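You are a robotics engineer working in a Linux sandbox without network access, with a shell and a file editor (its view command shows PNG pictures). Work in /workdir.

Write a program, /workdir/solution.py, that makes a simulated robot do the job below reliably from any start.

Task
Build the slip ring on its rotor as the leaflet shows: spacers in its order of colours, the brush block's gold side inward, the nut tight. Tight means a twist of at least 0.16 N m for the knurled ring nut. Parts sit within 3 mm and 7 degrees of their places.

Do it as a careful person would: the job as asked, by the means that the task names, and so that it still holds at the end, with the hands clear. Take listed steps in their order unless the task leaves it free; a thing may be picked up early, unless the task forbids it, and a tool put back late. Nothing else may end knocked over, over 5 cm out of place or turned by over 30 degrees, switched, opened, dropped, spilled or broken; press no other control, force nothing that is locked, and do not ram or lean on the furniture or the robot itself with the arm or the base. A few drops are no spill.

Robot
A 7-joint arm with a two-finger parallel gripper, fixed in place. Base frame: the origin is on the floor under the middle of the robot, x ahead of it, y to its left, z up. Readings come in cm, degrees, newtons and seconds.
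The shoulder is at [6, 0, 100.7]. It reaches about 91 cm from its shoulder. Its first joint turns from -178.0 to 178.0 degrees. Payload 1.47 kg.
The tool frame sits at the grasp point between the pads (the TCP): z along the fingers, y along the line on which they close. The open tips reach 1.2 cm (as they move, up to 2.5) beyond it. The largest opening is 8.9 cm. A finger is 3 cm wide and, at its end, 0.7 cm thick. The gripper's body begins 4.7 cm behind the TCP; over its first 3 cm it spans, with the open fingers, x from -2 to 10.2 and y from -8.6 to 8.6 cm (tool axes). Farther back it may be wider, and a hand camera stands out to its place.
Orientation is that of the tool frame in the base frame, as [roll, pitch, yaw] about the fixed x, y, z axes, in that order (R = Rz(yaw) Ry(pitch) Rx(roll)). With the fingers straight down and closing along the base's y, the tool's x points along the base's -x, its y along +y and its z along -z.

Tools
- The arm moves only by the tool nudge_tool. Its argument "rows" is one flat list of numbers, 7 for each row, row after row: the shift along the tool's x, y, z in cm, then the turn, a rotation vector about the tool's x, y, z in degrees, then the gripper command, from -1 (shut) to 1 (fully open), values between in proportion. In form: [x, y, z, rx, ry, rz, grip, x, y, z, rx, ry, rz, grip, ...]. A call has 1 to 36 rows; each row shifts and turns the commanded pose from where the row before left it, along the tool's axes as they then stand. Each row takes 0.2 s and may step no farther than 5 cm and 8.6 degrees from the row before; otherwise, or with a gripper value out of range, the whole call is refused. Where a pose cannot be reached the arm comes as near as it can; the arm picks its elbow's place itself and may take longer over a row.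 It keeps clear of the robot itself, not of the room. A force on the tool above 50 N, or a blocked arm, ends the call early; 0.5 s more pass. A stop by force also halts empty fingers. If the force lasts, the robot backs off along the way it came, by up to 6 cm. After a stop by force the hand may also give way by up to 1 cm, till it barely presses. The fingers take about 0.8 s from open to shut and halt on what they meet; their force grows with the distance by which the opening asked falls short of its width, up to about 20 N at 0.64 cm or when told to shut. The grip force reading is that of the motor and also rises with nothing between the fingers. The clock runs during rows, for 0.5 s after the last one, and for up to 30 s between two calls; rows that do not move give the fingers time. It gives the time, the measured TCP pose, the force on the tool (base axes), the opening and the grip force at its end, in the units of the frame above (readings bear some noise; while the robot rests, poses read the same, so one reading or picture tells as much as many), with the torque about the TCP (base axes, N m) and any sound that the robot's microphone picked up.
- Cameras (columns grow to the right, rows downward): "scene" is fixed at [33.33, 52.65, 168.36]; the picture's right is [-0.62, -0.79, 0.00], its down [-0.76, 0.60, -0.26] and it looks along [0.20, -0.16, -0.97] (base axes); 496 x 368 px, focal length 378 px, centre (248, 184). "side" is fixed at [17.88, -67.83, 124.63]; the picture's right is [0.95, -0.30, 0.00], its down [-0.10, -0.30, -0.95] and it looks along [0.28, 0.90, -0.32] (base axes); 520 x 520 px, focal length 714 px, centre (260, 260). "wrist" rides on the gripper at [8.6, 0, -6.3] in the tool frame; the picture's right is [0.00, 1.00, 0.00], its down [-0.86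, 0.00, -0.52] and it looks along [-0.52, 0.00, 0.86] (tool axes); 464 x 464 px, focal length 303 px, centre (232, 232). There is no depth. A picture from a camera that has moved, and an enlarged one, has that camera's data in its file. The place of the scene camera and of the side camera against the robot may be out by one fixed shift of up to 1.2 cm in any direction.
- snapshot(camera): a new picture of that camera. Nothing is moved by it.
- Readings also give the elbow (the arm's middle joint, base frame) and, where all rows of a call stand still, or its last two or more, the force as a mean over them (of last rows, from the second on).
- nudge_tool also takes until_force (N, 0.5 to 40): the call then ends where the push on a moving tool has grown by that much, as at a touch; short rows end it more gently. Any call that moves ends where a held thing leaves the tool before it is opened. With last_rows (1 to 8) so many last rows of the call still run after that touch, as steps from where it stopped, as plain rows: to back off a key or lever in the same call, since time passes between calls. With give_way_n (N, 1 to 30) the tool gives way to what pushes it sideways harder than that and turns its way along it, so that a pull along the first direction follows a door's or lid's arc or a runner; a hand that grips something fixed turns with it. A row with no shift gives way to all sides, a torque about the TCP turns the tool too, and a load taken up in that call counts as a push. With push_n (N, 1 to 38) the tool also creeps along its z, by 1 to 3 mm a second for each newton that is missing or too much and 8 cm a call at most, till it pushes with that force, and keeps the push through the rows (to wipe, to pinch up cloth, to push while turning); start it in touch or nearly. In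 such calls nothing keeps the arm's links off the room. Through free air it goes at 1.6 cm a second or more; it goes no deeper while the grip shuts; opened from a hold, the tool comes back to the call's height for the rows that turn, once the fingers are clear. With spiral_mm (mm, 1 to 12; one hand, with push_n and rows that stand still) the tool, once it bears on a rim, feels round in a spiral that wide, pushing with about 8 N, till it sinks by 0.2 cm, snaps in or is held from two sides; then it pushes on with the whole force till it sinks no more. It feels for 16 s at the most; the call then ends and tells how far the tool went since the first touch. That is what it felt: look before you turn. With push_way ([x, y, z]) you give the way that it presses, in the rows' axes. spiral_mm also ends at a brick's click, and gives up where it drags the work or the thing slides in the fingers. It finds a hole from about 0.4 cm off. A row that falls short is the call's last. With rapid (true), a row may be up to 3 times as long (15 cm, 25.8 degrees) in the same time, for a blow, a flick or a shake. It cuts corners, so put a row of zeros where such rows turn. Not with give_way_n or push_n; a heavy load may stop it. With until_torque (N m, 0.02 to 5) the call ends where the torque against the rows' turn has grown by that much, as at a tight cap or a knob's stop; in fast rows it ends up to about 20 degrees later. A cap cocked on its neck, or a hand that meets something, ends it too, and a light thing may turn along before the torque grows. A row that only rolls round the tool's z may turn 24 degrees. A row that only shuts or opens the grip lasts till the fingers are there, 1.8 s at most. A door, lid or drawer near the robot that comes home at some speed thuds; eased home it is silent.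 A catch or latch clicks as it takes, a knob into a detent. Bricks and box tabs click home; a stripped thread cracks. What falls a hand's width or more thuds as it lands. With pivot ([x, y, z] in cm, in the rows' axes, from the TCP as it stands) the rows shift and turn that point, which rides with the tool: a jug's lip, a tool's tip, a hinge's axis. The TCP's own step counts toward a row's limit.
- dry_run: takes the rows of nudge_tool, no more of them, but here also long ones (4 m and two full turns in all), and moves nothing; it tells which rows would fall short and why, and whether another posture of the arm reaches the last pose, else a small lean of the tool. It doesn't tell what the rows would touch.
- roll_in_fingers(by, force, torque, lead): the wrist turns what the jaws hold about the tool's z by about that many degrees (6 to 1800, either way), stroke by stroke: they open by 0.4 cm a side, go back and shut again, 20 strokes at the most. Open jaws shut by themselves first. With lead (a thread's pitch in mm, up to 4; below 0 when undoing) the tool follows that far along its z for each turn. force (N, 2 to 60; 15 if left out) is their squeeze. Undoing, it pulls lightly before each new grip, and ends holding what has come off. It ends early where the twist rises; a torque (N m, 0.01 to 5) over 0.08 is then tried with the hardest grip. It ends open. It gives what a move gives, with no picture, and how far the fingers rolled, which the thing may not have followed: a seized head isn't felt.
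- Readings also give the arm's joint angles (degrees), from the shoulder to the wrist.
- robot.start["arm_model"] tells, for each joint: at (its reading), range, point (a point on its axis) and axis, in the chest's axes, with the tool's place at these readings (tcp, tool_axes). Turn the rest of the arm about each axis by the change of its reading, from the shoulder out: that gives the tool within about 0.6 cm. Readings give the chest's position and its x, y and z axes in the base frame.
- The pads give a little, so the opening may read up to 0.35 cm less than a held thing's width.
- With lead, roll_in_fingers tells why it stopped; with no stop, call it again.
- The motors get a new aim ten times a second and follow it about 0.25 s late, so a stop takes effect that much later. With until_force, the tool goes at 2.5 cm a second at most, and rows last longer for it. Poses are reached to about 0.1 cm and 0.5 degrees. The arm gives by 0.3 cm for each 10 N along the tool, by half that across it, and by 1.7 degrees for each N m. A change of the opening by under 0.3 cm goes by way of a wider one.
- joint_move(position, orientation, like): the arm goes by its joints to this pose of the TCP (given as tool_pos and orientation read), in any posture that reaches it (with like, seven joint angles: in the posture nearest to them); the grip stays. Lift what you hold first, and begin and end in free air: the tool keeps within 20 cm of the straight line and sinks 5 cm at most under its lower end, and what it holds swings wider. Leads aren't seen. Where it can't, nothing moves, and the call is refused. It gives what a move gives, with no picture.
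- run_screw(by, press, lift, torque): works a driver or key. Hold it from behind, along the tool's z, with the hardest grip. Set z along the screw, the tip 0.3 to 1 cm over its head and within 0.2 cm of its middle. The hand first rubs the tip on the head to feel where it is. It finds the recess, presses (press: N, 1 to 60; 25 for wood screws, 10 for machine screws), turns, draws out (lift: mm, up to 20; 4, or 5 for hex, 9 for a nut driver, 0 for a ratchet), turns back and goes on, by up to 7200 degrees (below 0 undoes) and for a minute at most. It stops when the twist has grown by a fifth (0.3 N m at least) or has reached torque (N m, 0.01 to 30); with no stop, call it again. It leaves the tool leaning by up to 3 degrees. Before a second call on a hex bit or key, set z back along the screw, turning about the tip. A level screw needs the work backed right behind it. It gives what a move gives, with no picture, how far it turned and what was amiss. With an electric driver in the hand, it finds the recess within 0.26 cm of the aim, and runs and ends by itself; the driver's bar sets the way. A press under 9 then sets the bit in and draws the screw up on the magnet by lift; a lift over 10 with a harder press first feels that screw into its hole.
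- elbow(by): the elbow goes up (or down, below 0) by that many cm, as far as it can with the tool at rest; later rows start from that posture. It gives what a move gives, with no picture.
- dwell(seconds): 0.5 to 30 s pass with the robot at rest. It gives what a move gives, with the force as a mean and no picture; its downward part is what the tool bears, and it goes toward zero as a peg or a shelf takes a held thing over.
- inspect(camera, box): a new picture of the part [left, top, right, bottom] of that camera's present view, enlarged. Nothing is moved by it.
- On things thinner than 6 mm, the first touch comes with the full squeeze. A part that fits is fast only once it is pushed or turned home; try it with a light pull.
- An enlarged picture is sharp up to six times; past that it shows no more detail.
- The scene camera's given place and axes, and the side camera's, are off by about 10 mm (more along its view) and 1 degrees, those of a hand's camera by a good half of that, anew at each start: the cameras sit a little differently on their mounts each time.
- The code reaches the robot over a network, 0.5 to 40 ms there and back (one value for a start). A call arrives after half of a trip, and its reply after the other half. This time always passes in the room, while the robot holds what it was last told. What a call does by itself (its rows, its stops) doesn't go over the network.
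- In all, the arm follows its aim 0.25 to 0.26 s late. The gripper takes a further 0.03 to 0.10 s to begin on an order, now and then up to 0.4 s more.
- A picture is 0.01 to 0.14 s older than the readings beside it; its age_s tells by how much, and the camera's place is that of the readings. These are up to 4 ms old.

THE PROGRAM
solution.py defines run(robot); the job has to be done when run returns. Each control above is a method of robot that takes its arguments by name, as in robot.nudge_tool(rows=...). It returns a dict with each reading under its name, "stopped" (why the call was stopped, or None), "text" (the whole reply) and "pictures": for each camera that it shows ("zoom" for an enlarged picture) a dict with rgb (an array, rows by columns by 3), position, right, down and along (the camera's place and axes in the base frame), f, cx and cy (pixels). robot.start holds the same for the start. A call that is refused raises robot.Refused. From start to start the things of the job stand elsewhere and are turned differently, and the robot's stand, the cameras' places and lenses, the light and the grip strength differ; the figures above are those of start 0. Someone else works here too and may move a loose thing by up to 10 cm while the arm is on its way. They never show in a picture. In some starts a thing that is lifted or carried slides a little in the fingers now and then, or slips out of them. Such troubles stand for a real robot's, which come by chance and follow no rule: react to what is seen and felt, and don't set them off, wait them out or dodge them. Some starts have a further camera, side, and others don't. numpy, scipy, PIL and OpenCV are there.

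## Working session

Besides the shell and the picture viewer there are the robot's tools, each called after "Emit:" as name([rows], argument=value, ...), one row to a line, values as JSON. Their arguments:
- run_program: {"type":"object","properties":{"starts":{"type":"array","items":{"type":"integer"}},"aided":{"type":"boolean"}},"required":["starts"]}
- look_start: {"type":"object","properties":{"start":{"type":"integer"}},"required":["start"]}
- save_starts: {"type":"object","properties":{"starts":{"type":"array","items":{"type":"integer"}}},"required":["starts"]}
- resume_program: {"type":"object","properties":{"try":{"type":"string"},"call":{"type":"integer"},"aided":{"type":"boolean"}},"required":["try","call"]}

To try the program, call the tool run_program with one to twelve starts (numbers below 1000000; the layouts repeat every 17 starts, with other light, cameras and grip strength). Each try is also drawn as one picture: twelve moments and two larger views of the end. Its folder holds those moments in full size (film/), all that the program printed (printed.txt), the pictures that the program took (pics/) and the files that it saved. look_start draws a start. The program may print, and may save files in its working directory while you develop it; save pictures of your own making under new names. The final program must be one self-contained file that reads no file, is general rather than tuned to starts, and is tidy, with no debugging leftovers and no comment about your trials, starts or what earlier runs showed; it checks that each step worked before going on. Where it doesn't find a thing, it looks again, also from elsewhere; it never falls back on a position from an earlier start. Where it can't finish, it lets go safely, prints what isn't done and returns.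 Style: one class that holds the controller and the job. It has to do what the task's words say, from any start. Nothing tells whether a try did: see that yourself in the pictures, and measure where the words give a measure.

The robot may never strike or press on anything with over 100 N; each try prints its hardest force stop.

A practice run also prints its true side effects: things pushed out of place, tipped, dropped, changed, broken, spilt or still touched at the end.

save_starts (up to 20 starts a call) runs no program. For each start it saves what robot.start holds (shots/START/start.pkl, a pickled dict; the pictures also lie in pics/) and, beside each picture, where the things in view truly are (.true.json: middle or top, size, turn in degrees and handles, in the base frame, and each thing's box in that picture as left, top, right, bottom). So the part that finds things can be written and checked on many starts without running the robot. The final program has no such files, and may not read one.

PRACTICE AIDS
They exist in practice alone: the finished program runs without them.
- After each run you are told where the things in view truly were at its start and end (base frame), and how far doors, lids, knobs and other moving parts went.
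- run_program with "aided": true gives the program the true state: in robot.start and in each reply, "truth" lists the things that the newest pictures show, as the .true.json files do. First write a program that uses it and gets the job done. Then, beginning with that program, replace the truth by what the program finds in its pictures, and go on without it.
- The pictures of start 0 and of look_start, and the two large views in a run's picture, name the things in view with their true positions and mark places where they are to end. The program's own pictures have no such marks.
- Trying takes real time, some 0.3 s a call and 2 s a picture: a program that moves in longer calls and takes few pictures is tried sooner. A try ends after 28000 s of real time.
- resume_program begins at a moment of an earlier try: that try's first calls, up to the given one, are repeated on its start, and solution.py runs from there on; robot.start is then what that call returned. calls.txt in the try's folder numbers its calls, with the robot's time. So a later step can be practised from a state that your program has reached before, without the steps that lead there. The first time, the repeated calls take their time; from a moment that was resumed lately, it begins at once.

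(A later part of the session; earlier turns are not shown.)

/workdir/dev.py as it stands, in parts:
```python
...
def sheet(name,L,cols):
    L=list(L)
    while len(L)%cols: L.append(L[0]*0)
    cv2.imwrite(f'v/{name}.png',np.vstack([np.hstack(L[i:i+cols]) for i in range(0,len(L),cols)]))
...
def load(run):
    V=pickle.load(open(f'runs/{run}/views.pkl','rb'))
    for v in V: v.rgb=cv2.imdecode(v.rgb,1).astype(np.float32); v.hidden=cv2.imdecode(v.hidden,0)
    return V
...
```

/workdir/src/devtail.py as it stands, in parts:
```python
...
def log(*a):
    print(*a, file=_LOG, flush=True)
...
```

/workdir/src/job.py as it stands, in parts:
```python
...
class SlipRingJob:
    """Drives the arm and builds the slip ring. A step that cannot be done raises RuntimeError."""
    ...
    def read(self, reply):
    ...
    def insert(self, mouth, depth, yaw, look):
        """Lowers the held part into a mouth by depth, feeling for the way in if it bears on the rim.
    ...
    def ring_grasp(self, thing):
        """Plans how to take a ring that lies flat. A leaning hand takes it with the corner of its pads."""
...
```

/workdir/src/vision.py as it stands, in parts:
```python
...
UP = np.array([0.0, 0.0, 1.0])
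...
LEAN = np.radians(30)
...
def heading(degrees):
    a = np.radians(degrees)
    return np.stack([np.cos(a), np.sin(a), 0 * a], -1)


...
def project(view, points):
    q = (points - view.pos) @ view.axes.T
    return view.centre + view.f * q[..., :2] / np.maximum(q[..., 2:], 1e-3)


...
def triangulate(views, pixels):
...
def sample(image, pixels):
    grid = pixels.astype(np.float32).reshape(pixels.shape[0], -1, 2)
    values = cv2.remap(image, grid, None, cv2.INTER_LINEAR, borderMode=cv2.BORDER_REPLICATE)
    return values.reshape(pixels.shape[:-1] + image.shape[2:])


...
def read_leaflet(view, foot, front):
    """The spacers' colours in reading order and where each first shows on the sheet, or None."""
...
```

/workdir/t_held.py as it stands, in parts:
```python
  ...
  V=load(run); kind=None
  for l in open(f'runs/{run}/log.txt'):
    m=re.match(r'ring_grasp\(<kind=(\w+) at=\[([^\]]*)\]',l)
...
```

```bash
cd /workdir && sed -n 330,545p src/vision.py; cat src/devtail.py; cat lg.py pick.py; cat src/trace.txt
```

```text
def standing(p):
    return upright(*p)


# Finding things

def edge_field(image, valid):
    """Edge direction as a doubled angle, with a weight that levels off for strong edges."""
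    smooth = cv2.GaussianBlur(image, (0, 0), 0.7)
    gx, gy = (cv2.Sobel(smooth, cv2.CV_32F, *d, scale=1 / 8) for d in ((1, 0), (0, 1)))
    c, s, power = (gx * gx - gy * gy).sum(-1), 2 * (gx * gy).sum(-1), (gx * gx + gy * gy).sum(-1)
    weight = valid / (power + 40)
    return (c * weight).astype(np.float32), (s * weight).astype(np.float32)


def circle_score(field, radius, width=0.7):
    k = np.arange(-int(radius + 3), int(radius + 3) + 1)
    x, y = np.meshgrid(k, k)
    band = np.exp(-0.5 * ((np.hypot(x, y) - radius) / width) ** 2)
    band /= band.sum()
    angle = 2 * np.arctan2(y, x)
    return sum(cv2.filter2D(f, -1, band * wave(angle)) for f, wave in zip(field, (np.cos, np.sin)))


def peaks(score, least, spacing):
    rows, cols = np.nonzero((score == maximum_filter(score, spacing)) & (score > least))
    return sorted(zip(rows, cols), key=lambda rc: -score[rc])


def colour_name(rgb):
    """The name of a clear colour, or None for greys."""
    hue = hsv(np.reshape(rgb, (1, 1, 3)))[0, 0, 0]
    if np.ptp(rgb) < 0.25 * max(rgb) + 7:
        return None
    for limit, name in ((18, "red"), (75, "brass"), (175, "green"), (250, "blue"), (335, "purple")):
        if hue < limit:
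            return name
    return "red"


def ring_kind(view, top, radius):
    """Tells a ring by its size and the colours of its top face."""
    rounds = [project(view, circle(top, r, np.arange(0, 360, 10.0))[:, :3]) for r in (0.82, 1.14)]
    visible = shown(view, rounds[0]) & shown(view, rounds[1])
    inner, middle = (sample(view.rgb, pixels)[visible | ~visible.any()] for pixels in rounds)
    colour = np.median(middle, 0)
    if colour_name(colour) in HUES:
        return colour_name(colour)
    if np.median(inner.mean(1) - 1.22 * middle.mean(1)) > 6 and np.ptp(colour) < 0.3 * colour.max() + 8:
        return "bearing"
    if radius > 1.85:
        return "cover"
    yellow = colour_name(colour) == "brass" and (colour.max() > 70 or np.ptp(colour) > 0.55 * colour.max())
    return "brass" if yellow or colour.max() > 200 else "nut"


def find_rings(view, table, scale=9):
    """All rings that lie flat on the table in this view."""
    image, places, valid = plan_view(view, table + 0.9, scale)
    field = edge_field(image, valid)
    radii = (1.38, 1.5, 1.6, 2.05)
    outer = np.stack([circle_score(field, r * scale) for r in radii])
    score = np.minimum(outer.max(0), 1.3 * circle_score(field, BORE * scale))
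    rings = []
    for spot in peaks(score, 0.4, 2 * scale)[:25]:
        radius = radii[outer[(slice(None), *spot)].argmax()]
        kind = ring_kind(view, places[spot], radius)
        z = table + RINGS[kind][1]
        xy, _ = fit_pose([view], ring_shape(kind), lambda p: upright(*p, table),
                         unproject(view, project(view, places[spot]), z)[:2], (0.25, 0.15, 0.08))
        top = np.append(xy, z)
        rings.append(Record(kind=ring_kind(view, top, radius), top=top, pixel=project(view, top),
                            score=float(score[spot]), view=view))
    return rings


def find_plate(view, table):
    """The rotor's steel-blue plate with the dark flange in its middle: x, y and turn, or None."""
    image, places, valid = plan_view(view, table + 0.5, 6)
    blue = blueness(cv2.GaussianBlur(image, (0, 0), 0.8))
    best, least = None, 0.4
    for level in (-24, -12, 0, 12, 24):
        mask = cv2.morphologyEx(np.uint8((blue > level) & valid), cv2.MORPH_OPEN, np.ones((3, 3)))
        for blob in blobs(mask):
            (x, y), (a, b), turn = cv2.minAreaRect(np.float32(places[blob][:, :2]))
            if not (6 < min(a, b) < 8.5 and 9 < max(a, b) < 11.5):
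                continue
            pose, quality = fit_pose([view], PLATE, lambda p: upright(p[0], p[1], table, p[2]),
                                     [x, y, turn + 90 * (a > b)], (0.6, 0.3, 0.2))
            disc = circle(np.array([*pose[:2], table + 2.4]), 1.7, np.arange(0, 360, 20.0))[:, :3]
            middle = np.median(sample(view.rgb, project(view, disc)), 0)
            plate = np.median(image[blob], 0)
            steel = 0.3 * plate[2] < plate[0] and 0.65 * plate[2] < plate[1]
            if quality > least and steel and middle[2] < 0.85 * plate[2]:
                best, least = pose, quality
    return best


def find_housings(view, table):
    """Places where both of the housing's dark bands show as circles."""
    top, places, valid = plan_view(view, table + 7.5, 8)
    scores = []
    for z in (7.5, 0.4):
        pixels = project(view, places * [1, 1, 0] + (table + z) * UP)
        scores.append(circle_score(edge_field(sample(view.rgb, pixels), in_frame(view, pixels)), 2.1 * 8, 1.2))
    score = np.minimum(scores[0], 1.5 * scores[1])
    return [Record(kind="housing", top=places[spot], score=float(score[spot]), view=view) for spot in peaks(score, 0.2, 24)[:4]]


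def orange_mask(view):
    hue, saturation, value = hsv(cv2.GaussianBlur(view.rgb, (0, 0), 0.8))
    return (hue > 11) & (hue < 31) & (saturation > 0.45) & (value > 0.2)


def find_blocks(view, table):
    """Places of orange patches of the brush block's size."""
    found = []
    for rows, cols in blobs(orange_mask(view)):
        top = unproject(view, [cols.mean(), rows.mean()], table + 4.6)
        area = len(rows) / pixels_per_cm(view, top) ** 2
        if 1.0 < area < 16:
            found.append(Record(kind="block", top=top, score=float(min(area, 5) / 5), view=view))
    return found


def sight_flange(view, foot):
    """A sharp sighting of the flange's middle, or None."""
    view.hidden |= paint(view, post(1.2, FLANGE_TOP, SHAFT_TOP) + foot)
    at, quality = search_pose([view], FLANGE, standing, [foot], 0.6, [1, 1, 0.3])
    top = at + FLANGE_MIDDLE * UP
    return Record(kind="flange", top=top, pixel=project(view, top), view=view) if quality > 0.4 else None


def group(rings, within):
    """Gathers sightings of the same ring, the clearest first."""
    groups = []
    for ring in sorted(rings, key=lambda r: -r.score):
        near = [g for g in groups if np.linalg.norm(g[0].top[:2] - ring.top[:2]) < within]
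        if not near:
            groups.append([ring])
        elif all(other.view is not ring.view for other in near[0]):
            near[0].append(ring)
    return groups


def calibrate(rings, marks, mount, table, within):
    """The mount's error and the table's height that make all sightings agree.

    Marks are sharp sightings of the middle of the rotor's flange. Also gives that middle and the usual miss.
    """
    groups = [[r for r in g if r.kind == g[0].kind] for g in group([r for r in rings if r.score > 0.55], within)]
    groups = [g for g in groups if len(g) >= 3] + [marks]
    seen = [r for g in groups for r in g]
    which = np.repeat(np.arange(len(groups)), [len(g) for g in groups])
    sharp = which == len(groups) - 1
    heights = np.array([FLANGE_MIDDLE if r.kind == "flange" else RINGS[r.kind][1] for r in seen])
    origins, axes = (np.array([r.view.given[i] for r in seen]) for i in (0, 1))
    rays = np.array([(r.pixel - r.view.centre) / r.view.f for r in seen])

    def misses(p):
        tops = np.column_stack([p[8:].reshape(-1, 2)[which], p[6] + heights + p[7] * ~sharp])
        q = Rotation.from_rotvec(p[3:6], degrees=True).apply(np.einsum("nij,nj->ni", axes, tops - origins) - p[:3])
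        miss = (q[:, :2] - rays * q[:, 2:]) * np.where(sharp, 3, 1)[:, None]
        return np.concatenate([miss.ravel(), 0.02 * p[:6], 0.2 * p[7:8]])

    start = np.concatenate([mount, [table, 0], *[np.median([r.top[:2] for r in g], 0) for g in groups]])
    fit = least_squares(misses, least_squares(misses, start, loss="soft_l1", f_scale=0.1).x, loss="cauchy", f_scale=0.04)
    worst = np.abs(fit.fun[:-7]).reshape(-1, 2)[sharp].max() / 3
    return fit.x[:6], np.append(fit.x[-2:], fit.x[6]), worst


def read_leaflet(view, foot, front):
    """The spacers' colours in reading order and where each first shows on the sheet, or None."""
    right, slope = heading(front - 90), heading(front) * np.sin(LEAN) + UP * np.cos(LEAN)
    across, up = np.meshgrid(np.arange(-25, 25, 0.1), np.arange(32, 13, -0.1))
    places = foot + across[..., None] * right + up[..., None] * slope
    pixels = project(view, places)
    sheet = cv2.GaussianBlur(sample(view.rgb, pixels), (0, 0), 0.7)
    visible = shown(view, pixels)
    if visible.mean() < 0.3:
        return None
    paper = np.median(sheet[visible], 0)
    hue, saturation, value = hsv(sheet / paper * 128)
    icons = {}
    for colour, (middle, span) in HUES.items():
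        mask = visible & (np.abs((hue - middle + 180) % 360 - 180) < span) & (saturation > 0.33) & (value > 0.1)
        mask = cv2.morphologyEx(np.uint8(mask), cv2.MORPH_CLOSE, np.ones((3, 3)))
        discs = [(rows, cols) for rows, cols in blobs(cv2.morphologyEx(mask, cv2.MORPH_OPEN, np.ones((4, 6))))
                 if 40 < len(rows) < 330 and np.ptp(cols) > 1.25 * np.ptp(rows)]
        if not discs:
            return None
        rows, cols = min(discs, key=lambda disc: disc[0].mean())
        icons[colour] = (across[rows, cols].mean(), up[rows, cols].mean(), pixels[rows, cols].mean(0))
    highest = max(height for _, height, _ in icons.values())
    lines = {colour: (highest - height) / LEAFLET_ROW for colour, (_, height, _) in icons.items()}
    if any(abs(line - round(line)) > 0.2 for line in lines.values()):
        return None
    order = sorted(icons, key=lambda colour: (round(lines[colour]), icons[colour][0]))
    return Record(order=order, pixels=[icons[colour][2] for colour in order], view=view)


def block_face(view, pose):
    """Whether the block's +x side is the gold one (1) or the silver one (-1); 0 if this view doesn't tell.

    The gold brushes span most of the block's width, the silver tabs on its back less than half of it.
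    """
    sight = (view.pos - pose.origin - 4 * pose.axes[2]) @ pose.axes.T
    side = np.sign(sight[0])
    if abs(sight[0]) < 0.25 * np.linalg.norm(sight):
        return 0
    y, z = np.meshgrid(np.arange(-0.8, 0.81, 0.04), np.arange(2.2, 5.4, 0.04))
    pixels = project(view, np.stack([np.full_like(y, 0.44 * side), y, z], -1) @ pose.axes + pose.origin)
    face = orangeness(cv2.GaussianBlur(sample(view.rgb, pixels), (0, 0), 1))
    metal = (face < 0.62 * np.median(face)) & shown(view, pixels)
    widths = np.sort(metal.sum(1))[-5:].mean() * 0.04
    return 0 if widths < 0.5 else side if widths > 1.15 else -side


# ---- development wrapper
import pickle, time, os, traceback, sys
np.set_printoptions(precision=2, suppress=True, linewidth=200)
_LOG = open("log.txt", "w")
_N = [0]
_VIEWS = []
def log(*a):
    print(*a, file=_LOG, flush=True)
class Proxy:
    def __init__(s, r): s._r = r; s.start = r.start; s.Refused = r.Refused
    def __getattr__(s, name):
        def call(**kw):
            r = getattr(s._r, name)(**kw); _N[0] += 1
            if name in ("snapshot", "inspect"):
                log(f"  #{_N[0]} {name} view{len(_VIEWS)}")
            else:
                o = {k: v for k, v in kw.items() if k != "rows"}
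                extra = [l for l in r["text"].split("\n") if l.split(":")[0] not in ("t", "tool_pos", "orientation", "wrist_force", "mean force", "ft_torque", "finger_gap", "grasp_force", "joint angles", "elbow", "chest position", "chest axes", "joints allow a turn about the tool's z of")]
                log(f"  #{_N[0]} {name[:5]} n{len(kw.get('rows', [])) // 7} {o or ''} t{r.get('t')} {r.get('tool_pos')} {r.get('orientation')} F{r.get('mean force', r.get('wrist_force'))} gap{r.get('finger_gap')} j{[round(j) for j in r.get('joint angles', [])]}", *extra)
            return r
        return call
def short(v):
    if isinstance(v, Record): return "<" + " ".join(f"{k}={short(x)}" for k, x in vars(v).items() if k in ("kind", "at", "order", "top")) + ">"
    if isinstance(v, (list, tuple)): return "(" + ", ".join(short(x) for x in v[:5]) + ")"
    if isinstance(v, (float, np.floating)): return f"{v:.2f}"
    if callable(v): return v.__name__
    return str(v)
def trace(owner, name, args=True):
    f = getattr(owner, name) if owner else globals()[name]
    def g(*a, **k):
        r = f(*a, **k)
        log(f"{name}({', '.join(short(x) for x in a[bool(owner):][:2]) if args else ''}) -> {short(r)}")
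        return r
    setattr(owner, name, g) if owner else globals().__setitem__(name, g)
_picture = SlipRingJob.picture
def picture(self, *a, **k):
    v = _picture(self, *a, **k); v.n = len(_VIEWS); v.marks = []
    v.state = dict(position=self.position, axes=self.axes, gap=self.gap, call=_N[0], foot=self.foot, front=self.front, stack=self.stack, held=self.held and Record(**vars(self.held)))
    _VIEWS.append(v); return v
SlipRingJob.picture = picture
_fit = fit_pose
def fit_pose(views, shape, pose_of, guess, reaches, slack=None):
    x, q = _fit(views, shape, pose_of, guess, reaches, slack)
    if len(x) > 2 or reaches[-1] < 0.06:
        for v in views:
            v.marks.append((q, posed(shape.outline(v, pose_of(x))[0], pose_of(x))[:, :3].astype(np.float32)))
    return x, q
_see = SlipRingJob.see_held
def see_held(self, *a):
    o, t, s = self.held.origin, self.held.tilt, self.held.spin; r = _see(self, *a)
    log("HELD", self.held.thing.kind, r, self.held.origin, "moved", self.held.origin - o, f"tilt {self.held.tilt:.1f} ({self.held.tilt - t:+.1f}) spin {self.held.spin - s:+.1f} q {max([m[0] for m in _VIEWS[-1].marks] + [0]):.2f}")
    return r
SlipRingJob.see_held = see_held
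_notice = SlipRingJob.notice
def notice(self, views):
    n = len(self.things); _notice(self, views)
    if len(self.things) > n: log("NEW", "; ".join(f"{t.kind} {t.at[:2]} {t.score:.1f}" for t in self.things[n:]))
SlipRingJob.notice = notice
for n in TRACE_M.split():
    if hasattr(SlipRingJob, n): trace(SlipRingJob, n)
for n in TRACE_F.split():
    if n in globals(): trace(None, n, False)
def run(robot):
    job = SlipRingJob(Proxy(robot)); t0 = time.time()
    try:
        DEV_MAIN(job)
    except Exception:
        log(traceback.format_exc()); print(traceback.format_exc()[-120:])
    log("END foot", job.foot, "front", job.front, "leaflet", job.leaflet, "mount", job.mount, "real", round(time.time() - t0), "cpu", round(time.process_time()))
    for v in _VIEWS: v.rgb = cv2.imencode(".png", v.rgb.astype(np.uint8))[1]; v.hidden = cv2.imencode(".png", v.hidden)[1]
    pickle.dump(_VIEWS, open("views.pkl", "wb"))
import sys,re,glob
# lg.py RUN... : only the noteworthy lines of each log
for run in [r for a in sys.argv[1:] for r in sorted(glob.glob(f'runs/{a}*'))]:
    out=[]; lifts=[]; view=''; nut=[]; faces=[]
    L=open(run+'/log.txt').read().split('\n')
    for i,l in enumerate(L):
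        m=re.search(r'view(\d+)$',l); view=m[1] if m else view
        note=None
        if l.startswith('HELD'):
            m=re.search(r'(True|False) .*moved \[([^\]]*)\] tilt \S+ \((\S+)\) spin (\S+) q (\S+)',l); d=[abs(float(x)) for x in m[2].split()]
            if m[1]=='False' or max(d)>0.25 or abs(float(m[3]))>1 or abs(float(m[4]))>2.5: note=l
        elif l.startswith('ring_lift'):
            v=l.split('-> ')[1]; lifts.append(v)
            if v=='None' or abs(float(v))>0.25: note=l
        elif l.startswith('block_face'): faces.append(l.split('-> ')[1][:2])
        elif re.match(r'(take_\w+|insert|thread_ring|grasp|approach).*-> False|(ring_grasp|tall_grasp|read_leaflet).*-> None|press|put_back|block_lift|measure.*\(None|Trace|\w*Error',l): note=l
        elif l.startswith('NEW') and any(x.startswith('NEW') for x in L[:i]): note=l
        elif 'roll_' in l: nut.append(re.sub(r'.*fingers rolled: (\S+).*?(stopped: .*)?$',r'\1 \2',l).strip()[:60])
        elif l.startswith('  #') and re.search('heard|spiral|out of reach|left|blocked|above|limit',l): note=re.sub(r" j\[[^]]*\]|'push_way[^}]*| F\[[^]]*\]",'',l)
        if note: out.append(f' L{i} v{view} '+note.strip().replace('kind=','')[:170])
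    hs=[re.search(r'-> \(\[([^\]]*)\]',l) for l in L if l.startswith('measure')]
    print('==',run[5:],open(run+'/printed.txt').read().strip()[-150:],'|',L[-2][-20:]); print(' lifts',' '.join(lifts),'faces',' '.join(faces),'nut',nut); print('\n'.join(out[:int(__import__('os').environ.get('N',14))]))
from dev import *
# pick.py run:idx,idx run:idx ...
L=[]
for a in sys.argv[1:]:
    r,idx=a.split(':'); V=load(r); L+=[(V[int(i)]) for i in idx.split(',')]
n=len(L); sheet('a',[show(v,400 if n<=8 else 320) for v in L],min(n,4 if n<=8 else 5))
TRACE_M = "read_order ring_grasp take_ring approach grasp insert ring_lift thread_ring add_ring tall_grasp take_tall take_housing take_block add_housing add_block add_nut lower press put_back block_lift true_up_housing measure"
TRACE_F = "find_plate calibrate read_leaflet block_face search_pose"
```

```bash
cd /workdir && for r in runs/012_start100 runs/012_start101 runs/012_start115; do echo == $r; grep -n -E "^(measure|true_up|block_lift|END)" $r/log.txt | cut -c1-150; done; cat dev.py
```

```text
== runs/012_start100
419:measure(<>, [65.17 12.75 73.98]) -> ([ 64.9   13.05  73.94 196.96], (<>, <>))
458:measure(<>, [51.95 34.96 76.38]) -> ([ 52.02  34.98  76.35 224.32], (<>, <>))
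459:true_up_housing() -> None
466:measure(<>, [73.87 28.94 74.38]) -> ([73.72 28.99 74.25 75.24], (<>, <>))
485:measure(<>, [73.87 28.94 74.38]) -> ([73.69 28.93 74.34 74.99], (<>, <>))
507:measure(<>, [71.38 30.2  74.38]) -> (None, (<>, <>, <>))
514:measure(<>, [80.47  2.22 74.38]) -> (None, (<>, <>))
523:measure(<>, [73.77 34.55 74.38]) -> (None, (<>, <>))
531:measure(<>, [73.74 37.18 74.38]) -> (None, (<>, <>))
545:measure(<>, [73.86 29.01 74.38]) -> ([73.72 28.92 74.28 75.14], (<>, <>))
593:measure(<>, [51.95 34.96 76.38]) -> ([ 52.05  35.03  76.3  194.8 ], (<>, <>))
613:measure(<>, [51.95 34.96 76.38]) -> ([ 51.93  34.92  76.34 248.51], (<>, <>))
633:measure(<>, [51.95 34.96 76.38]) -> ([ 52.01  34.96  76.25 194.84], (<>, <>))
652:measure(<>, [51.95 34.96 76.38]) -> ([ 51.88  34.92  76.35 249.53], (<>, <>))
672:measure(<>, [51.95 34.96 76.38]) -> ([ 51.92  34.94  76.32 226.25], (<>, <>))
674:END foot [51.95 34.96 73.98] front 44.9517884564516 leaflet [64.04 47.03 73.98] mount [-0.11 -0.27  0.56 -0.07 -0.1   0.48] real 641 cpu 71
== runs/012_start101
417:measure(<>, [39.54 55.39 74.01]) -> ([ 39.53  55.41  73.96 247.81], (<>, <>))
457:measure(<>, [41.36 38.54 76.41]) -> ([ 41.42  38.6   76.41 225.2 ], (<>, <>))
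458:true_up_housing() -> None
465:measure(<>, [54.45 17.47 74.41]) -> ([54.46 17.59 74.34 72.46], (<>, <>))
510:measure(<>, [41.36 38.54 76.41]) -> ([ 41.32  38.61  76.39 245.72], (<>, <>))
530:measure(<>, [41.36 38.54 76.41]) -> ([ 41.35  38.6   76.42 205.7 ], (<>, <>))
550:measure(<>, [41.36 38.54 76.41]) -> ([ 41.31  38.54  76.43 207.97], (<>, <>))
571:measure(<>, [41.36 38.54 76.41]) -> ([ 41.31  38.5   76.41 242.41], (<>, <>))
592:measure(<>, [41.36 38.54 76.41]) -> ([ 41.32  38.54  76.37 208.29], (<>, <>))
594:END foot [41.36 38.54 74.01] front 45.04991628858958 leaflet [53.69 50.89 74.01] mount [ 0.1   0.26 -0.59 -0.53  0.11  0.03] real 565 cpu 66
== runs/012_start115
394:measure(<>, [61.67 13.91 73.95]) -> ([ 61.55  14.05  73.91 125.68], (<>, <>))
433:measure(<>, [55.52 31.48 76.35]) -> ([ 55.48  31.51  76.34 224.24], (<>, <>))
434:true_up_housing() -> None
441:measure(<>, [68.51 11.54 74.35]) -> ([68.49 11.67 74.28 43.35], (<>, <>))
456:measure(<>, [72.43 10.06 74.35]) -> (None, (<>, <>))
464:measure(<>, [68.51 11.54 74.35]) -> ([68.55 11.69 74.21 45.28], (<>, <>))
479:measure(<>, [68.51 11.54 74.35]) -> ([68.52 11.65 74.26 41.98], (<>, <>))
501:measure(<>, [68.52 11.5  74.35]) -> ([68.56 11.69 74.25 45.01], (<>, <>))
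548:measure(<>, [55.52 31.48 76.35]) -> ([ 55.55  31.48  76.29 231.71], (<>, <>))
568:measure(<>, [55.52 31.48 76.35]) -> ([ 55.55  31.49  76.28 189.64], (<>, <>))
588:measure(<>, [55.52 31.48 76.35]) -> ([ 55.51  31.51  76.3  248.72], (<>, <>))
608:measure(<>, [55.52 31.48 76.35]) -> ([ 55.51  31.55  76.3  230.85], (<>, <>))
628:measure(<>, [55.52 31.48 76.35]) -> ([ 55.56  31.45  76.3  232.28], (<>, <>))
630:END foot [55.52 31.48 73.95] front 44.91678093418467 leaflet [67.18 43.1  73.95] mount [-0.12 -0.6  -0.38 -0.01  0.13 -0.06] real 588 cpu 67
import sys,pickle,time; sys.path.insert(0,'src')
from vision import *
np.set_printoptions(precision=3,suppress=True,linewidth=200)
def draw(view,outlines,k=1,gamma=0.75,crop=None):
    im=(255*(view.rgb[:,:,::-1]/255).clip(0,1)**gamma).astype(np.uint8); im=cv2.resize(im,None,fx=k,fy=k,interpolation=cv2.INTER_CUBIC)
    for o,c in zip(outlines,[(0,255,255),(255,0,255),(0,255,0),(255,255,0)]*5):
        for p in (project(view,o[:,:3])+.5)*k-.5: cv2.circle(im,(int(p[0]*16),int(p[1]*16)),14,c,-1,cv2.LINE_AA,4)
    if crop is not None:
        c=((project(view,crop[0])+.5)*k).astype(int); h=crop[1]
        im=cv2.copyMakeBorder(im,h,h,h,h,0); c=np.clip(c,0,np.array(im.shape[1::-1])-2*h); im=im[c[1]:c[1]+2*h,c[0]:c[0]+2*h]
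    return im
def sheet(name,L,cols):
    L=list(L)
    while len(L)%cols: L.append(L[0]*0)
    cv2.imwrite(f'v/{name}.png',np.vstack([np.hstack(L[i:i+cols]) for i in range(0,len(L),cols)]))
def get(T,n): return [t for t in T if t['name'].startswith(n)][0]
def load(run):
    V=pickle.load(open(f'runs/{run}/views.pkl','rb'))
    for v in V: v.rgb=cv2.imdecode(v.rgb,1).astype(np.float32); v.hidden=cv2.imdecode(v.hidden,0)
    return V
def show(v,size=400,marks=True):
    m=sorted(getattr(v,'marks',[]),key=lambda m:-m[0])[:1] if marks else []
    im=draw(v,[x[1] for x in m]); c,_=cv2.findContours(v.hidden,cv2.RETR_LIST,cv2.CHAIN_APPROX_NONE); cv2.drawContours(im,c,-1,(255,120,0),1)
    im=cv2.resize(im,(size,size),interpolation=cv2.INTER_AREA); cv2.putText(im,f'{v.n} '+(f'{m[0][0]:.2f}' if m else ''),(3,16),0,0.55,(0,0,255),2); return im
if __name__=='__main__':
    V=load(sys.argv[1]); idx=[int(i) for i in sys.argv[2:]]
    sheet('a',[show(V[i],400 if len(idx)<=8 else 320) for i in idx],min(len(idx),4 if len(idx)<=8 else 5))
```

```bash
cd /workdir && grep -n -B8 -E "^measure" runs/012_start101/log.txt | grep -E "inspect|search_pose|measure" | cut -c1-120 | sed -n 1,24p; sed -n 536,550p runs/012_start115/log.txt | grep -E "inspect|search"
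```

```text
409-  #217 inspect view55
413-  #219 inspect view56
415-  #221 inspect view57
416-search_pose() -> ([ 39.53  55.41  73.96 247.81], 0.64)
417:measure(<>, [39.54 55.39 74.01]) -> ([ 39.53  55.41  73.96 247.81], (<>, <>))
453-  #241 inspect view61
455-  #243 inspect view62
456-search_pose() -> ([ 41.42  38.6   76.41 225.2 ], 0.67)
457:measure(<>, [41.36 38.54 76.41]) -> ([ 41.42  38.6   76.41 225.2 ], (<>, <>))
461-  #245 inspect view63
463-  #247 inspect view64
464-search_pose() -> ([54.46 17.59 74.34 72.46], 0.92)
465:measure(<>, [54.45 17.47 74.41]) -> ([54.46 17.59 74.34 72.46], (<>, <>))
506-  #270 inspect view69
508-  #272 inspect view70
509-search_pose() -> ([ 41.32  38.61  76.39 245.72], 0.52)
510:measure(<>, [41.36 38.54 76.41]) -> ([ 41.32  38.61  76.39 245.72], (<>, <>))
526-  #283 inspect view71
528-  #285 inspect view72
529-search_pose() -> ([ 41.35  38.6   76.42 205.7 ], 0.66)
530:measure(<>, [41.36 38.54 76.41]) -> ([ 41.35  38.6   76.42 205.7 ], (<>, <>))
546-  #296 inspect view73
548-  #298 inspect view74
549-search_pose() -> ([ 41.31  38.54  76.43 207.97], 0.53)
  #291 inspect view78
  #293 inspect view79
search_pose() -> ([ 55.55  31.48  76.29 231.71], 0.54)
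```

```bash
cd /workdir && python3 pick.py 012_start101:61,62,69,70,71,72 012_start115:78,79
```

```text
(no output)
```

View /workdir/v/a.png

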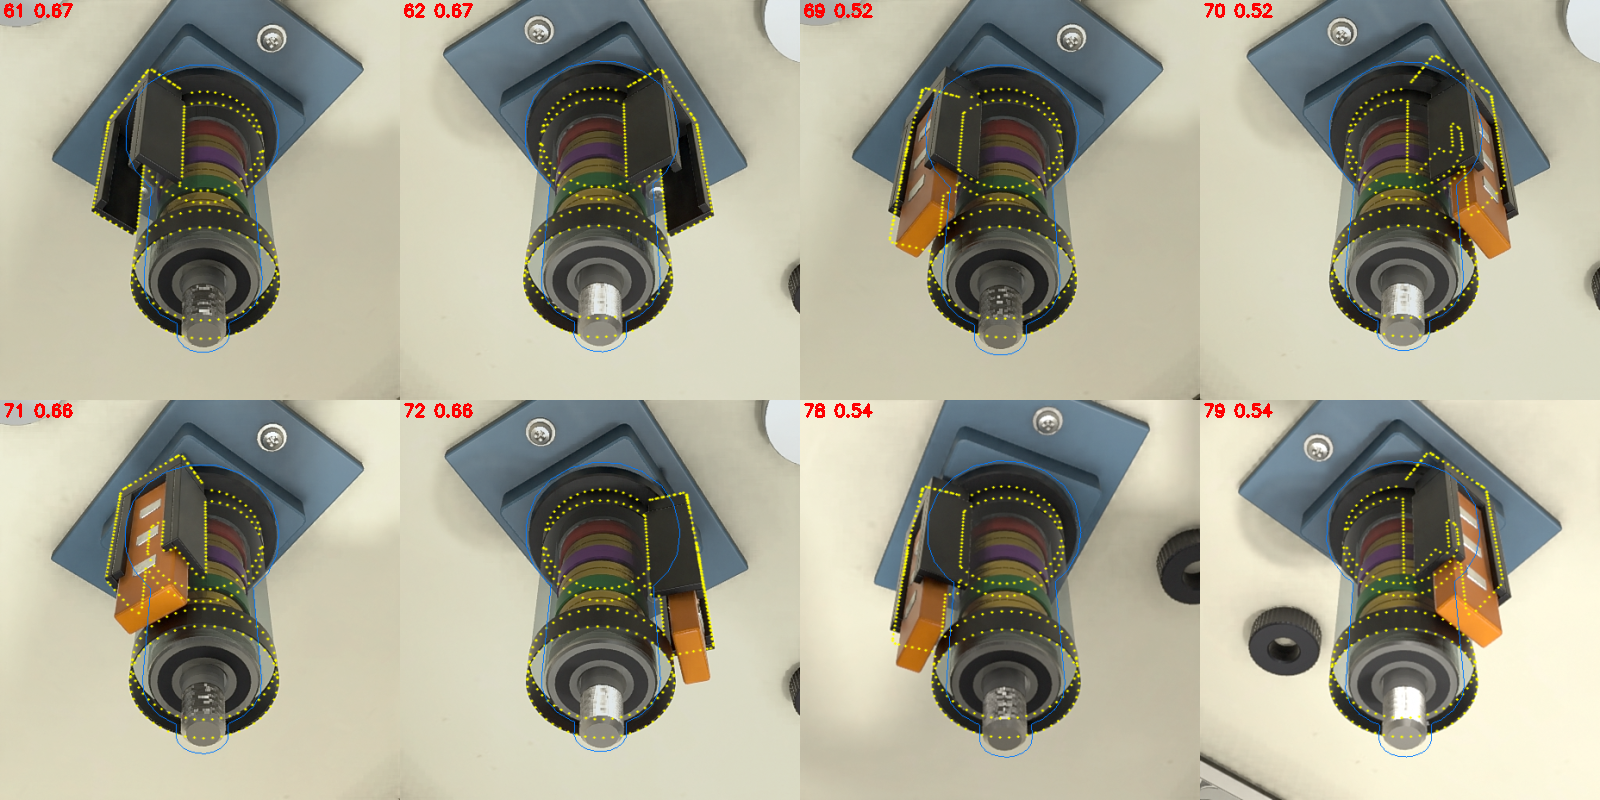

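```bash
cd /workdir && grep -E "^(NEW|END)" runs/012_start107/log.txt | cut -c1-420; cat > t_plan.py <<'E'
import sys,pickle; sys.path.insert(0,'.')
import numpy as np
exec(open('src/vision.py').read()); exec(open('src/job.py').read())
np.set_printoptions(precision=2,suppress=True)
class R: pass
r=R(); r.start=pickle.load(open('shots/5/start.pkl','rb'))
j=SlipRingJob(r); print(j.shoulder)
import re
L=open('runs/012_start107/log.txt').read()
m=re.search(r'END foot \[([^\]]*)\] front (\S+) leaflet \[([^\]]*)\]',L)
j.foot=np.array(m[1].split(),float); j.front=float(m[2]); j.leaflet=np.array(m[3].split(),float); j.table=j.foot[2]
t=Record(kind='brass',at=np.array([40.19,74.59,73.88]),tries=0); j.things=[t]
print((t.at-j.foot)@heading(j.front),(t.at-j.foot)@heading(j.front+90),(j.leaflet-j.foot)@heading(j.front))
print(j.ring_grasp(t))
j.leaflet=None; print(j.ring_grasp(t))
E
python3 t_plan.py; grep -m3 -E "^  #" runs/012_start107/log.txt; ls runs/012_start107 | head -20
```

```text
NEW purple [53.35 49.13] 7.3; red [32.7 38.9] 6.5; green [58.97 45.46] 6.3; bearing [41.64 52.26] 6.2; brass [32.17 47.98] 5.8; block [63.08 31.76] 4.8; housing [51.5  26.13] 4.2; nut [56.53 35.48] 3.6; brass [32.63 60.35] 3.4; blue [35.66 67.7 ] 3.3; bearing [18.84 55.72] 2.3; brass [40.19 74.59] 2.3; cover [56.2  15.56] 1.9; block [68.15 43.19] 1.4; block [74.75 10.61] 0.8
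NEW blue [35.62 67.78] 1.9; cover [56.17 15.6 ] 1.7; nut [56.46 35.44] 1.6; brass [40.23 74.66] 1.6; bearing [18.77 55.71] 1.5; block [63.16 31.74] 1.4; housing [51.21 26.42] 1.1; block [75.99 11.74] 1.0; block [68.11 43.33] 0.6
NEW block [63.1  31.88] 2.0; blue [35.54 67.69] 1.9; bearing [18.89 55.75] 1.8; cover [56.16 15.6 ] 1.7; nut [56.61 35.52] 1.4; housing [51.34 26.21] 1.1; brass [40.29 74.66] 0.9; block [68.37 42.46] 0.8; block [71.87  3.27] 0.5
NEW blue [35.69 67.75] 1.9; brass [40.31 74.63] 1.8; block [62.92 31.85] 1.5; bearing [19.   55.66] 1.3; cover [56.12 15.84] 1.3; housing [51.13 26.35] 1.2; block [75.95  6.89] 1.0; nut [56.68 35.55] 0.9; brass [90.08 26.15] 0.6
NEW block [62.86 31.89] 2.0; blue [35.54 67.64] 1.9; nut [56.38 35.51] 1.4; housing [51.2  26.34] 1.1; cover [56.16 15.6 ] 0.9; bearing [18.83 55.8 ] 0.9
END foot [44.92 41.99 73.88] front 45.06725261585218 leaflet [57.18 54.28 73.88] mount [-0.26 -0.06  0.79 -0.26  0.37  0.94] real 333 cpu 70
[  6.01  -0.01 100.71]
19.738035842092053 26.373146211559398 17.3594844191707
None
(array([40.03, 74.25, 76.87]), np.float64(65.38384057124107), 35)
  #1 nudge n1  t0.8 [25.01, 31.47, 111.45] [180.0, 0.0, -180.0] F[-0.04, -0.14, 0.24] gap8.87 j[58, -21, 0, 113, 0, 87, -121]
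  #2 nudge n19  t5.1 [36.32, 39.81, 108.19] [-179.9, -31.1, 52.5] F[-0.6, -0.9, -0.6] gap8.87 j[36, -18, 15, 128, 8, 39, -6]
  #3 snapshot view0
calls.txt
film
film.png
log.txt
pics
printed.txt
solution.py
views.pkl
```

```bash
cd /workdir && cat > t_leaf.py <<'E'
import json,glob,numpy as np
np.set_printoptions(precision=1,suppress=True,linewidth=200)
def heading(d): a=np.radians(d); return np.array([np.cos(a),np.sin(a)])
for s in range(17):
    T={}
    for f in glob.glob(f'shots/{s}/pics/*.true.json'):
        d=json.load(open(f)); d=d if isinstance(d,list) else d.get('things',d)
        for t in d: T[t['name']]=t
    if s==5:
        for n,t in T.items(): print(n,{k:v for k,v in t.items() if k not in('name','box')})
    ro=[t for n,t in T.items() if 'rotor' in n][0]; le=[t for n,t in T.items() if 'leaflet' in n]
    c=lambda t:np.array(t.get('middle',t.get('centre',t.get('top'))))[:2]
    fr=45
    o=[(n[:12],round(float((c(t)-c(ro))@heading(fr)),1),round(float((c(t)-c(ro))@heading(fr+90)),1)) for n,t in T.items()]
    print(s,[x for x in o if x[1]>8])
E
python3 t_leaf.py 2>&1 | cut -c1-260
```

```text
Traceback (most recent call last):
  File "/workdir/t_leaf.py", line 11, in <module>
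    ro=[t for n,t in T.items() if 'rotor' in n][0]; le=[t for n,t in T.items() if 'leaflet' in n]
       ~~~~~~~~~~~~~~~~~~~~~~~~~~~~~~~~~~~~~~~~^^^
IndexError: list index out of range
```

```bash
cd /workdir && grep -n -B1 "read_leaflet" runs/012_start107/log.txt | cut -c1-100; python3 pick.py 012_start107:0,1,2,13,14,39,40,41
```

```text
38-  #25 inspect view13
39:read_leaflet() -> <order=(red, purple, green, blue)>
--
42-  #28 inspect view14
43:read_leaflet() -> <order=(red, purple, green, blue)>
```

View /workdir/v/a.png

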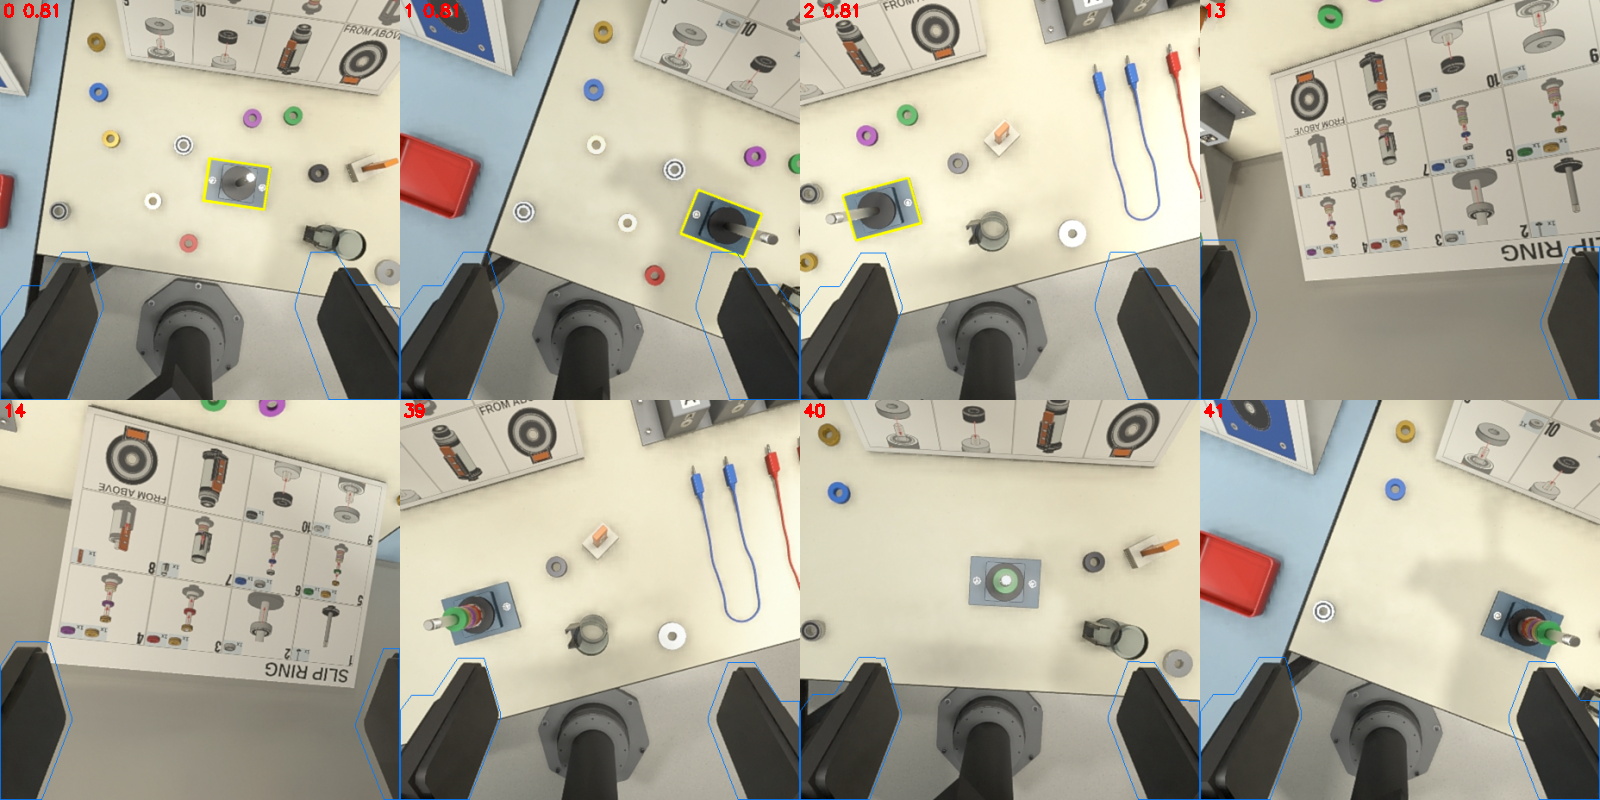

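```bash
cd /workdir && python3 -c "
import json,glob
for f in sorted(glob.glob('shots/5/pics/*.true.json'))[:1]:
    d=json.load(open(f))
    for t in (d if isinstance(d,list) else list(d.values())[0]): print(str(t)[:220])
"
```

```text
Traceback (most recent call last):
  File "<string>", line 5, in <module>
    for t in (d if isinstance(d,list) else list(d.values())[0]): print(str(t)[:220])
              ^^^^^^^^^^^^^^^^^^^^^^^^^^^^^^^^^^^^^^^^^^^^^^^^
TypeError: 'float' object is not iterable
```

```bash
cd /workdir && python3 -c "
import json,glob
for f in sorted(glob.glob('shots/5/pics/*.true.json'))[:1]:
    d=json.load(open(f)); print({k:type(v) for k,v in d.items()})
    for k,v in d.items():
        if isinstance(v,list):
            for t in v: print(str(t)[:200])
"
```

```text
{'time_s': <class 'float'>, 'things': <class 'list'>}
{'name': 'ball bearing', 'centre': [18.9, 55.8, 74.5], 'size': [3.2, 3.2, 1.0], 'yaw': -164.0, 'tilt': 0, 'foot_top_z': [74.0, 75.0], 'box': [145, 155, 159, 169]}
{'name': 'red spacer', 'centre': [32.7, 39.0, 74.4], 'size': [3.0, 3.0, 0.8], 'yaw': -90.0, 'tilt': 0, 'foot_top_z': [74.0, 74.8], 'box': [230, 190, 242, 203]}
{'name': 'brass contact ring', 'centre': [40.2, 74.7, 74.4], 'size': [2.8, 2.8, 0.9], 'yaw': 14.0, 'tilt': 0, 'foot_top_z': [74.0, 74.9], 'box': [190, 51, 202, 63]}
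{'name': 'purple spacer', 'centre': [53.3, 49.2, 74.4], 'size': [3.0, 3.0, 0.8], 'yaw': 19.0, 'tilt': 0, 'foot_top_z': [74.0, 74.8], 'box': [285, 114, 298, 126]}
{'name': 'brass contact ring', 'centre': [32.7, 60.4, 74.4], 'size': [2.8, 2.8, 0.9], 'yaw': 89.0, 'tilt': 0, 'foot_top_z': [74.0, 74.9], 'box': [189, 113, 201, 125]}
{'name': 'green spacer', 'centre': [58.9, 45.6, 74.4], 'size': [3.0, 3.0, 0.8], 'yaw': -123.0, 'tilt': 0, 'foot_top_z': [74.0, 74.8], 'box': [313, 116, 325, 129]}
{'name': 'brass contact ring', 'centre': [32.2, 48.0, 74.4], 'size': [2.8, 2.8, 0.9], 'yaw': 154.0, 'tilt': 0, 'foot_top_z': [74.0, 74.9], 'box': [210, 158, 222, 170]}
{'name': 'blue spacer', 'centre': [35.6, 67.8, 74.4], 'size': [3.0, 3.0, 0.8], 'yaw': 51.0, 'tilt': 0, 'foot_top_z': [74.0, 74.8], 'box': [185, 82, 198, 95]}
{'name': 'ball bearing', 'centre': [41.6, 52.4, 74.5], 'size': [3.2, 3.2, 1.0], 'yaw': -27.0, 'tilt': 0, 'foot_top_z': [74.0, 75.0], 'box': [236, 124, 249, 138]}
{'name': 'clear housing', 'centre': [50.8, 26.9, 77.9], 'size': [4.2, 5.4, 7.9], 'yaw': -140.0, 'tilt': 0, 'foot_top_z': [74.0, 81.9], 'box': [315, 193, 347, 216]}
{'name': 'orange brush block', 'centre': [62.9, 31.8, 77.7], 'size': [2.0, 0.8, 6.6], 'yaw': -15.0, 'tilt': 0, 'foot_top_z': [74.4, 81.0], 'box': [359, 155, 374, 166]}
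{'name': 'end cover', 'centre': [56.1, 15.8, 74.4], 'size': [4.1, 4.1, 0.8], 'yaw': 131.0, 'tilt': 0, 'foot_top_z': [74.0, 74.8], 'box': [363, 228, 381, 246]}
{'name': 'knurled ring nut', 'centre': [56.5, 35.6, 74.6], 'size': [3.0, 3.0, 1.2], 'yaw': -61.0, 'tilt': 0, 'foot_top_z': [74.0, 75.2], 'box': [324, 156, 338, 169]}
{'name': 'scrap tray', 'centre': [8.8, 66.1, 75.4], 'size': [12.0, 9.0, 2.8], 'yaw': -45.0, 'tilt': 0, 'foot_top_z': [74.0, 76.8], 'box': [62, 118, 124, 168]}
{'name': 'black clamp knob', 'centre': [-2.5, 76.0, 83.2], 'size': [2.8, 2.8, 1.6], 'yaw': -45.0, 'tilt': 0, 'foot_top_z': [82.4, 84.0], 'box': [8, 112, 23, 125]}
```

```bash
cd /workdir && cat > t_leaf.py <<'E'
from dev import *
import re
out=[]
for run in ['012_start107','012_start100','012_start101','012_start115']:
    L=open(f'runs/{run}/log.txt').read()
    m=re.search(r'END foot \[([^\]]*)\] front (\S+) leaflet \[([^\]]*)\]',L)
    foot=np.array(m[1].split(),float); front=float(m[2]); leaf=np.array(m[3].split(),float)
    idx=[int(i) for i in re.findall(r'view(\d+)\nread_leaflet',L)]
    V=load(run); R=[read_leaflet(V[i],leaf,front) for i in idx[-2:]]
    ic=np.array([triangulate([r.view for r in R],p) for p in zip(*[r.pixels for r in R])])
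    print(run,(ic-foot)@heading(front+90),((ic-foot)@heading(front+90)).mean(),ic[:,2]-foot[2])
    right, slope = heading(front - 90), heading(front) * np.sin(LEAN) + UP * np.cos(LEAN)
    a,u=np.meshgrid(np.arange(-30,30,0.075),np.arange(34,-3,-0.075))
    im=sample(V[idx[-1]].rgb,project(V[idx[-1]],leaf+a[...,None]*right+u[...,None]*slope))[:,:,::-1].astype(np.uint8).copy()
    for x in range(-25,26,5): cv2.line(im,(int((x+30)/.075),0),(int((x+30)/.075),60),(0,0,255),1); cv2.putText(im,str(x),(int((x+30)/.075),12),0,0.4,(0,0,255))
    out.append(im)
sheet('a',out,2)
E
python3 t_leaf.py
```

```text
012_start107 [ -9.165 -19.253  10.985   0.892] -4.13528175577338 [23.114 23.14  15.428 15.455]
012_start100 [-10.716 -20.86    9.327  -0.764] -5.752945663728164 [22.955 22.956 15.381 15.383]
012_start101 [ -9.169 -19.255  11.036   0.908] -4.1201888926537755 [23.068 23.068 15.372 15.413]
012_start115 [ -9.549 -19.604  10.59    0.537] -4.506394695844965 [23.089 23.097 15.522 15.487]
```

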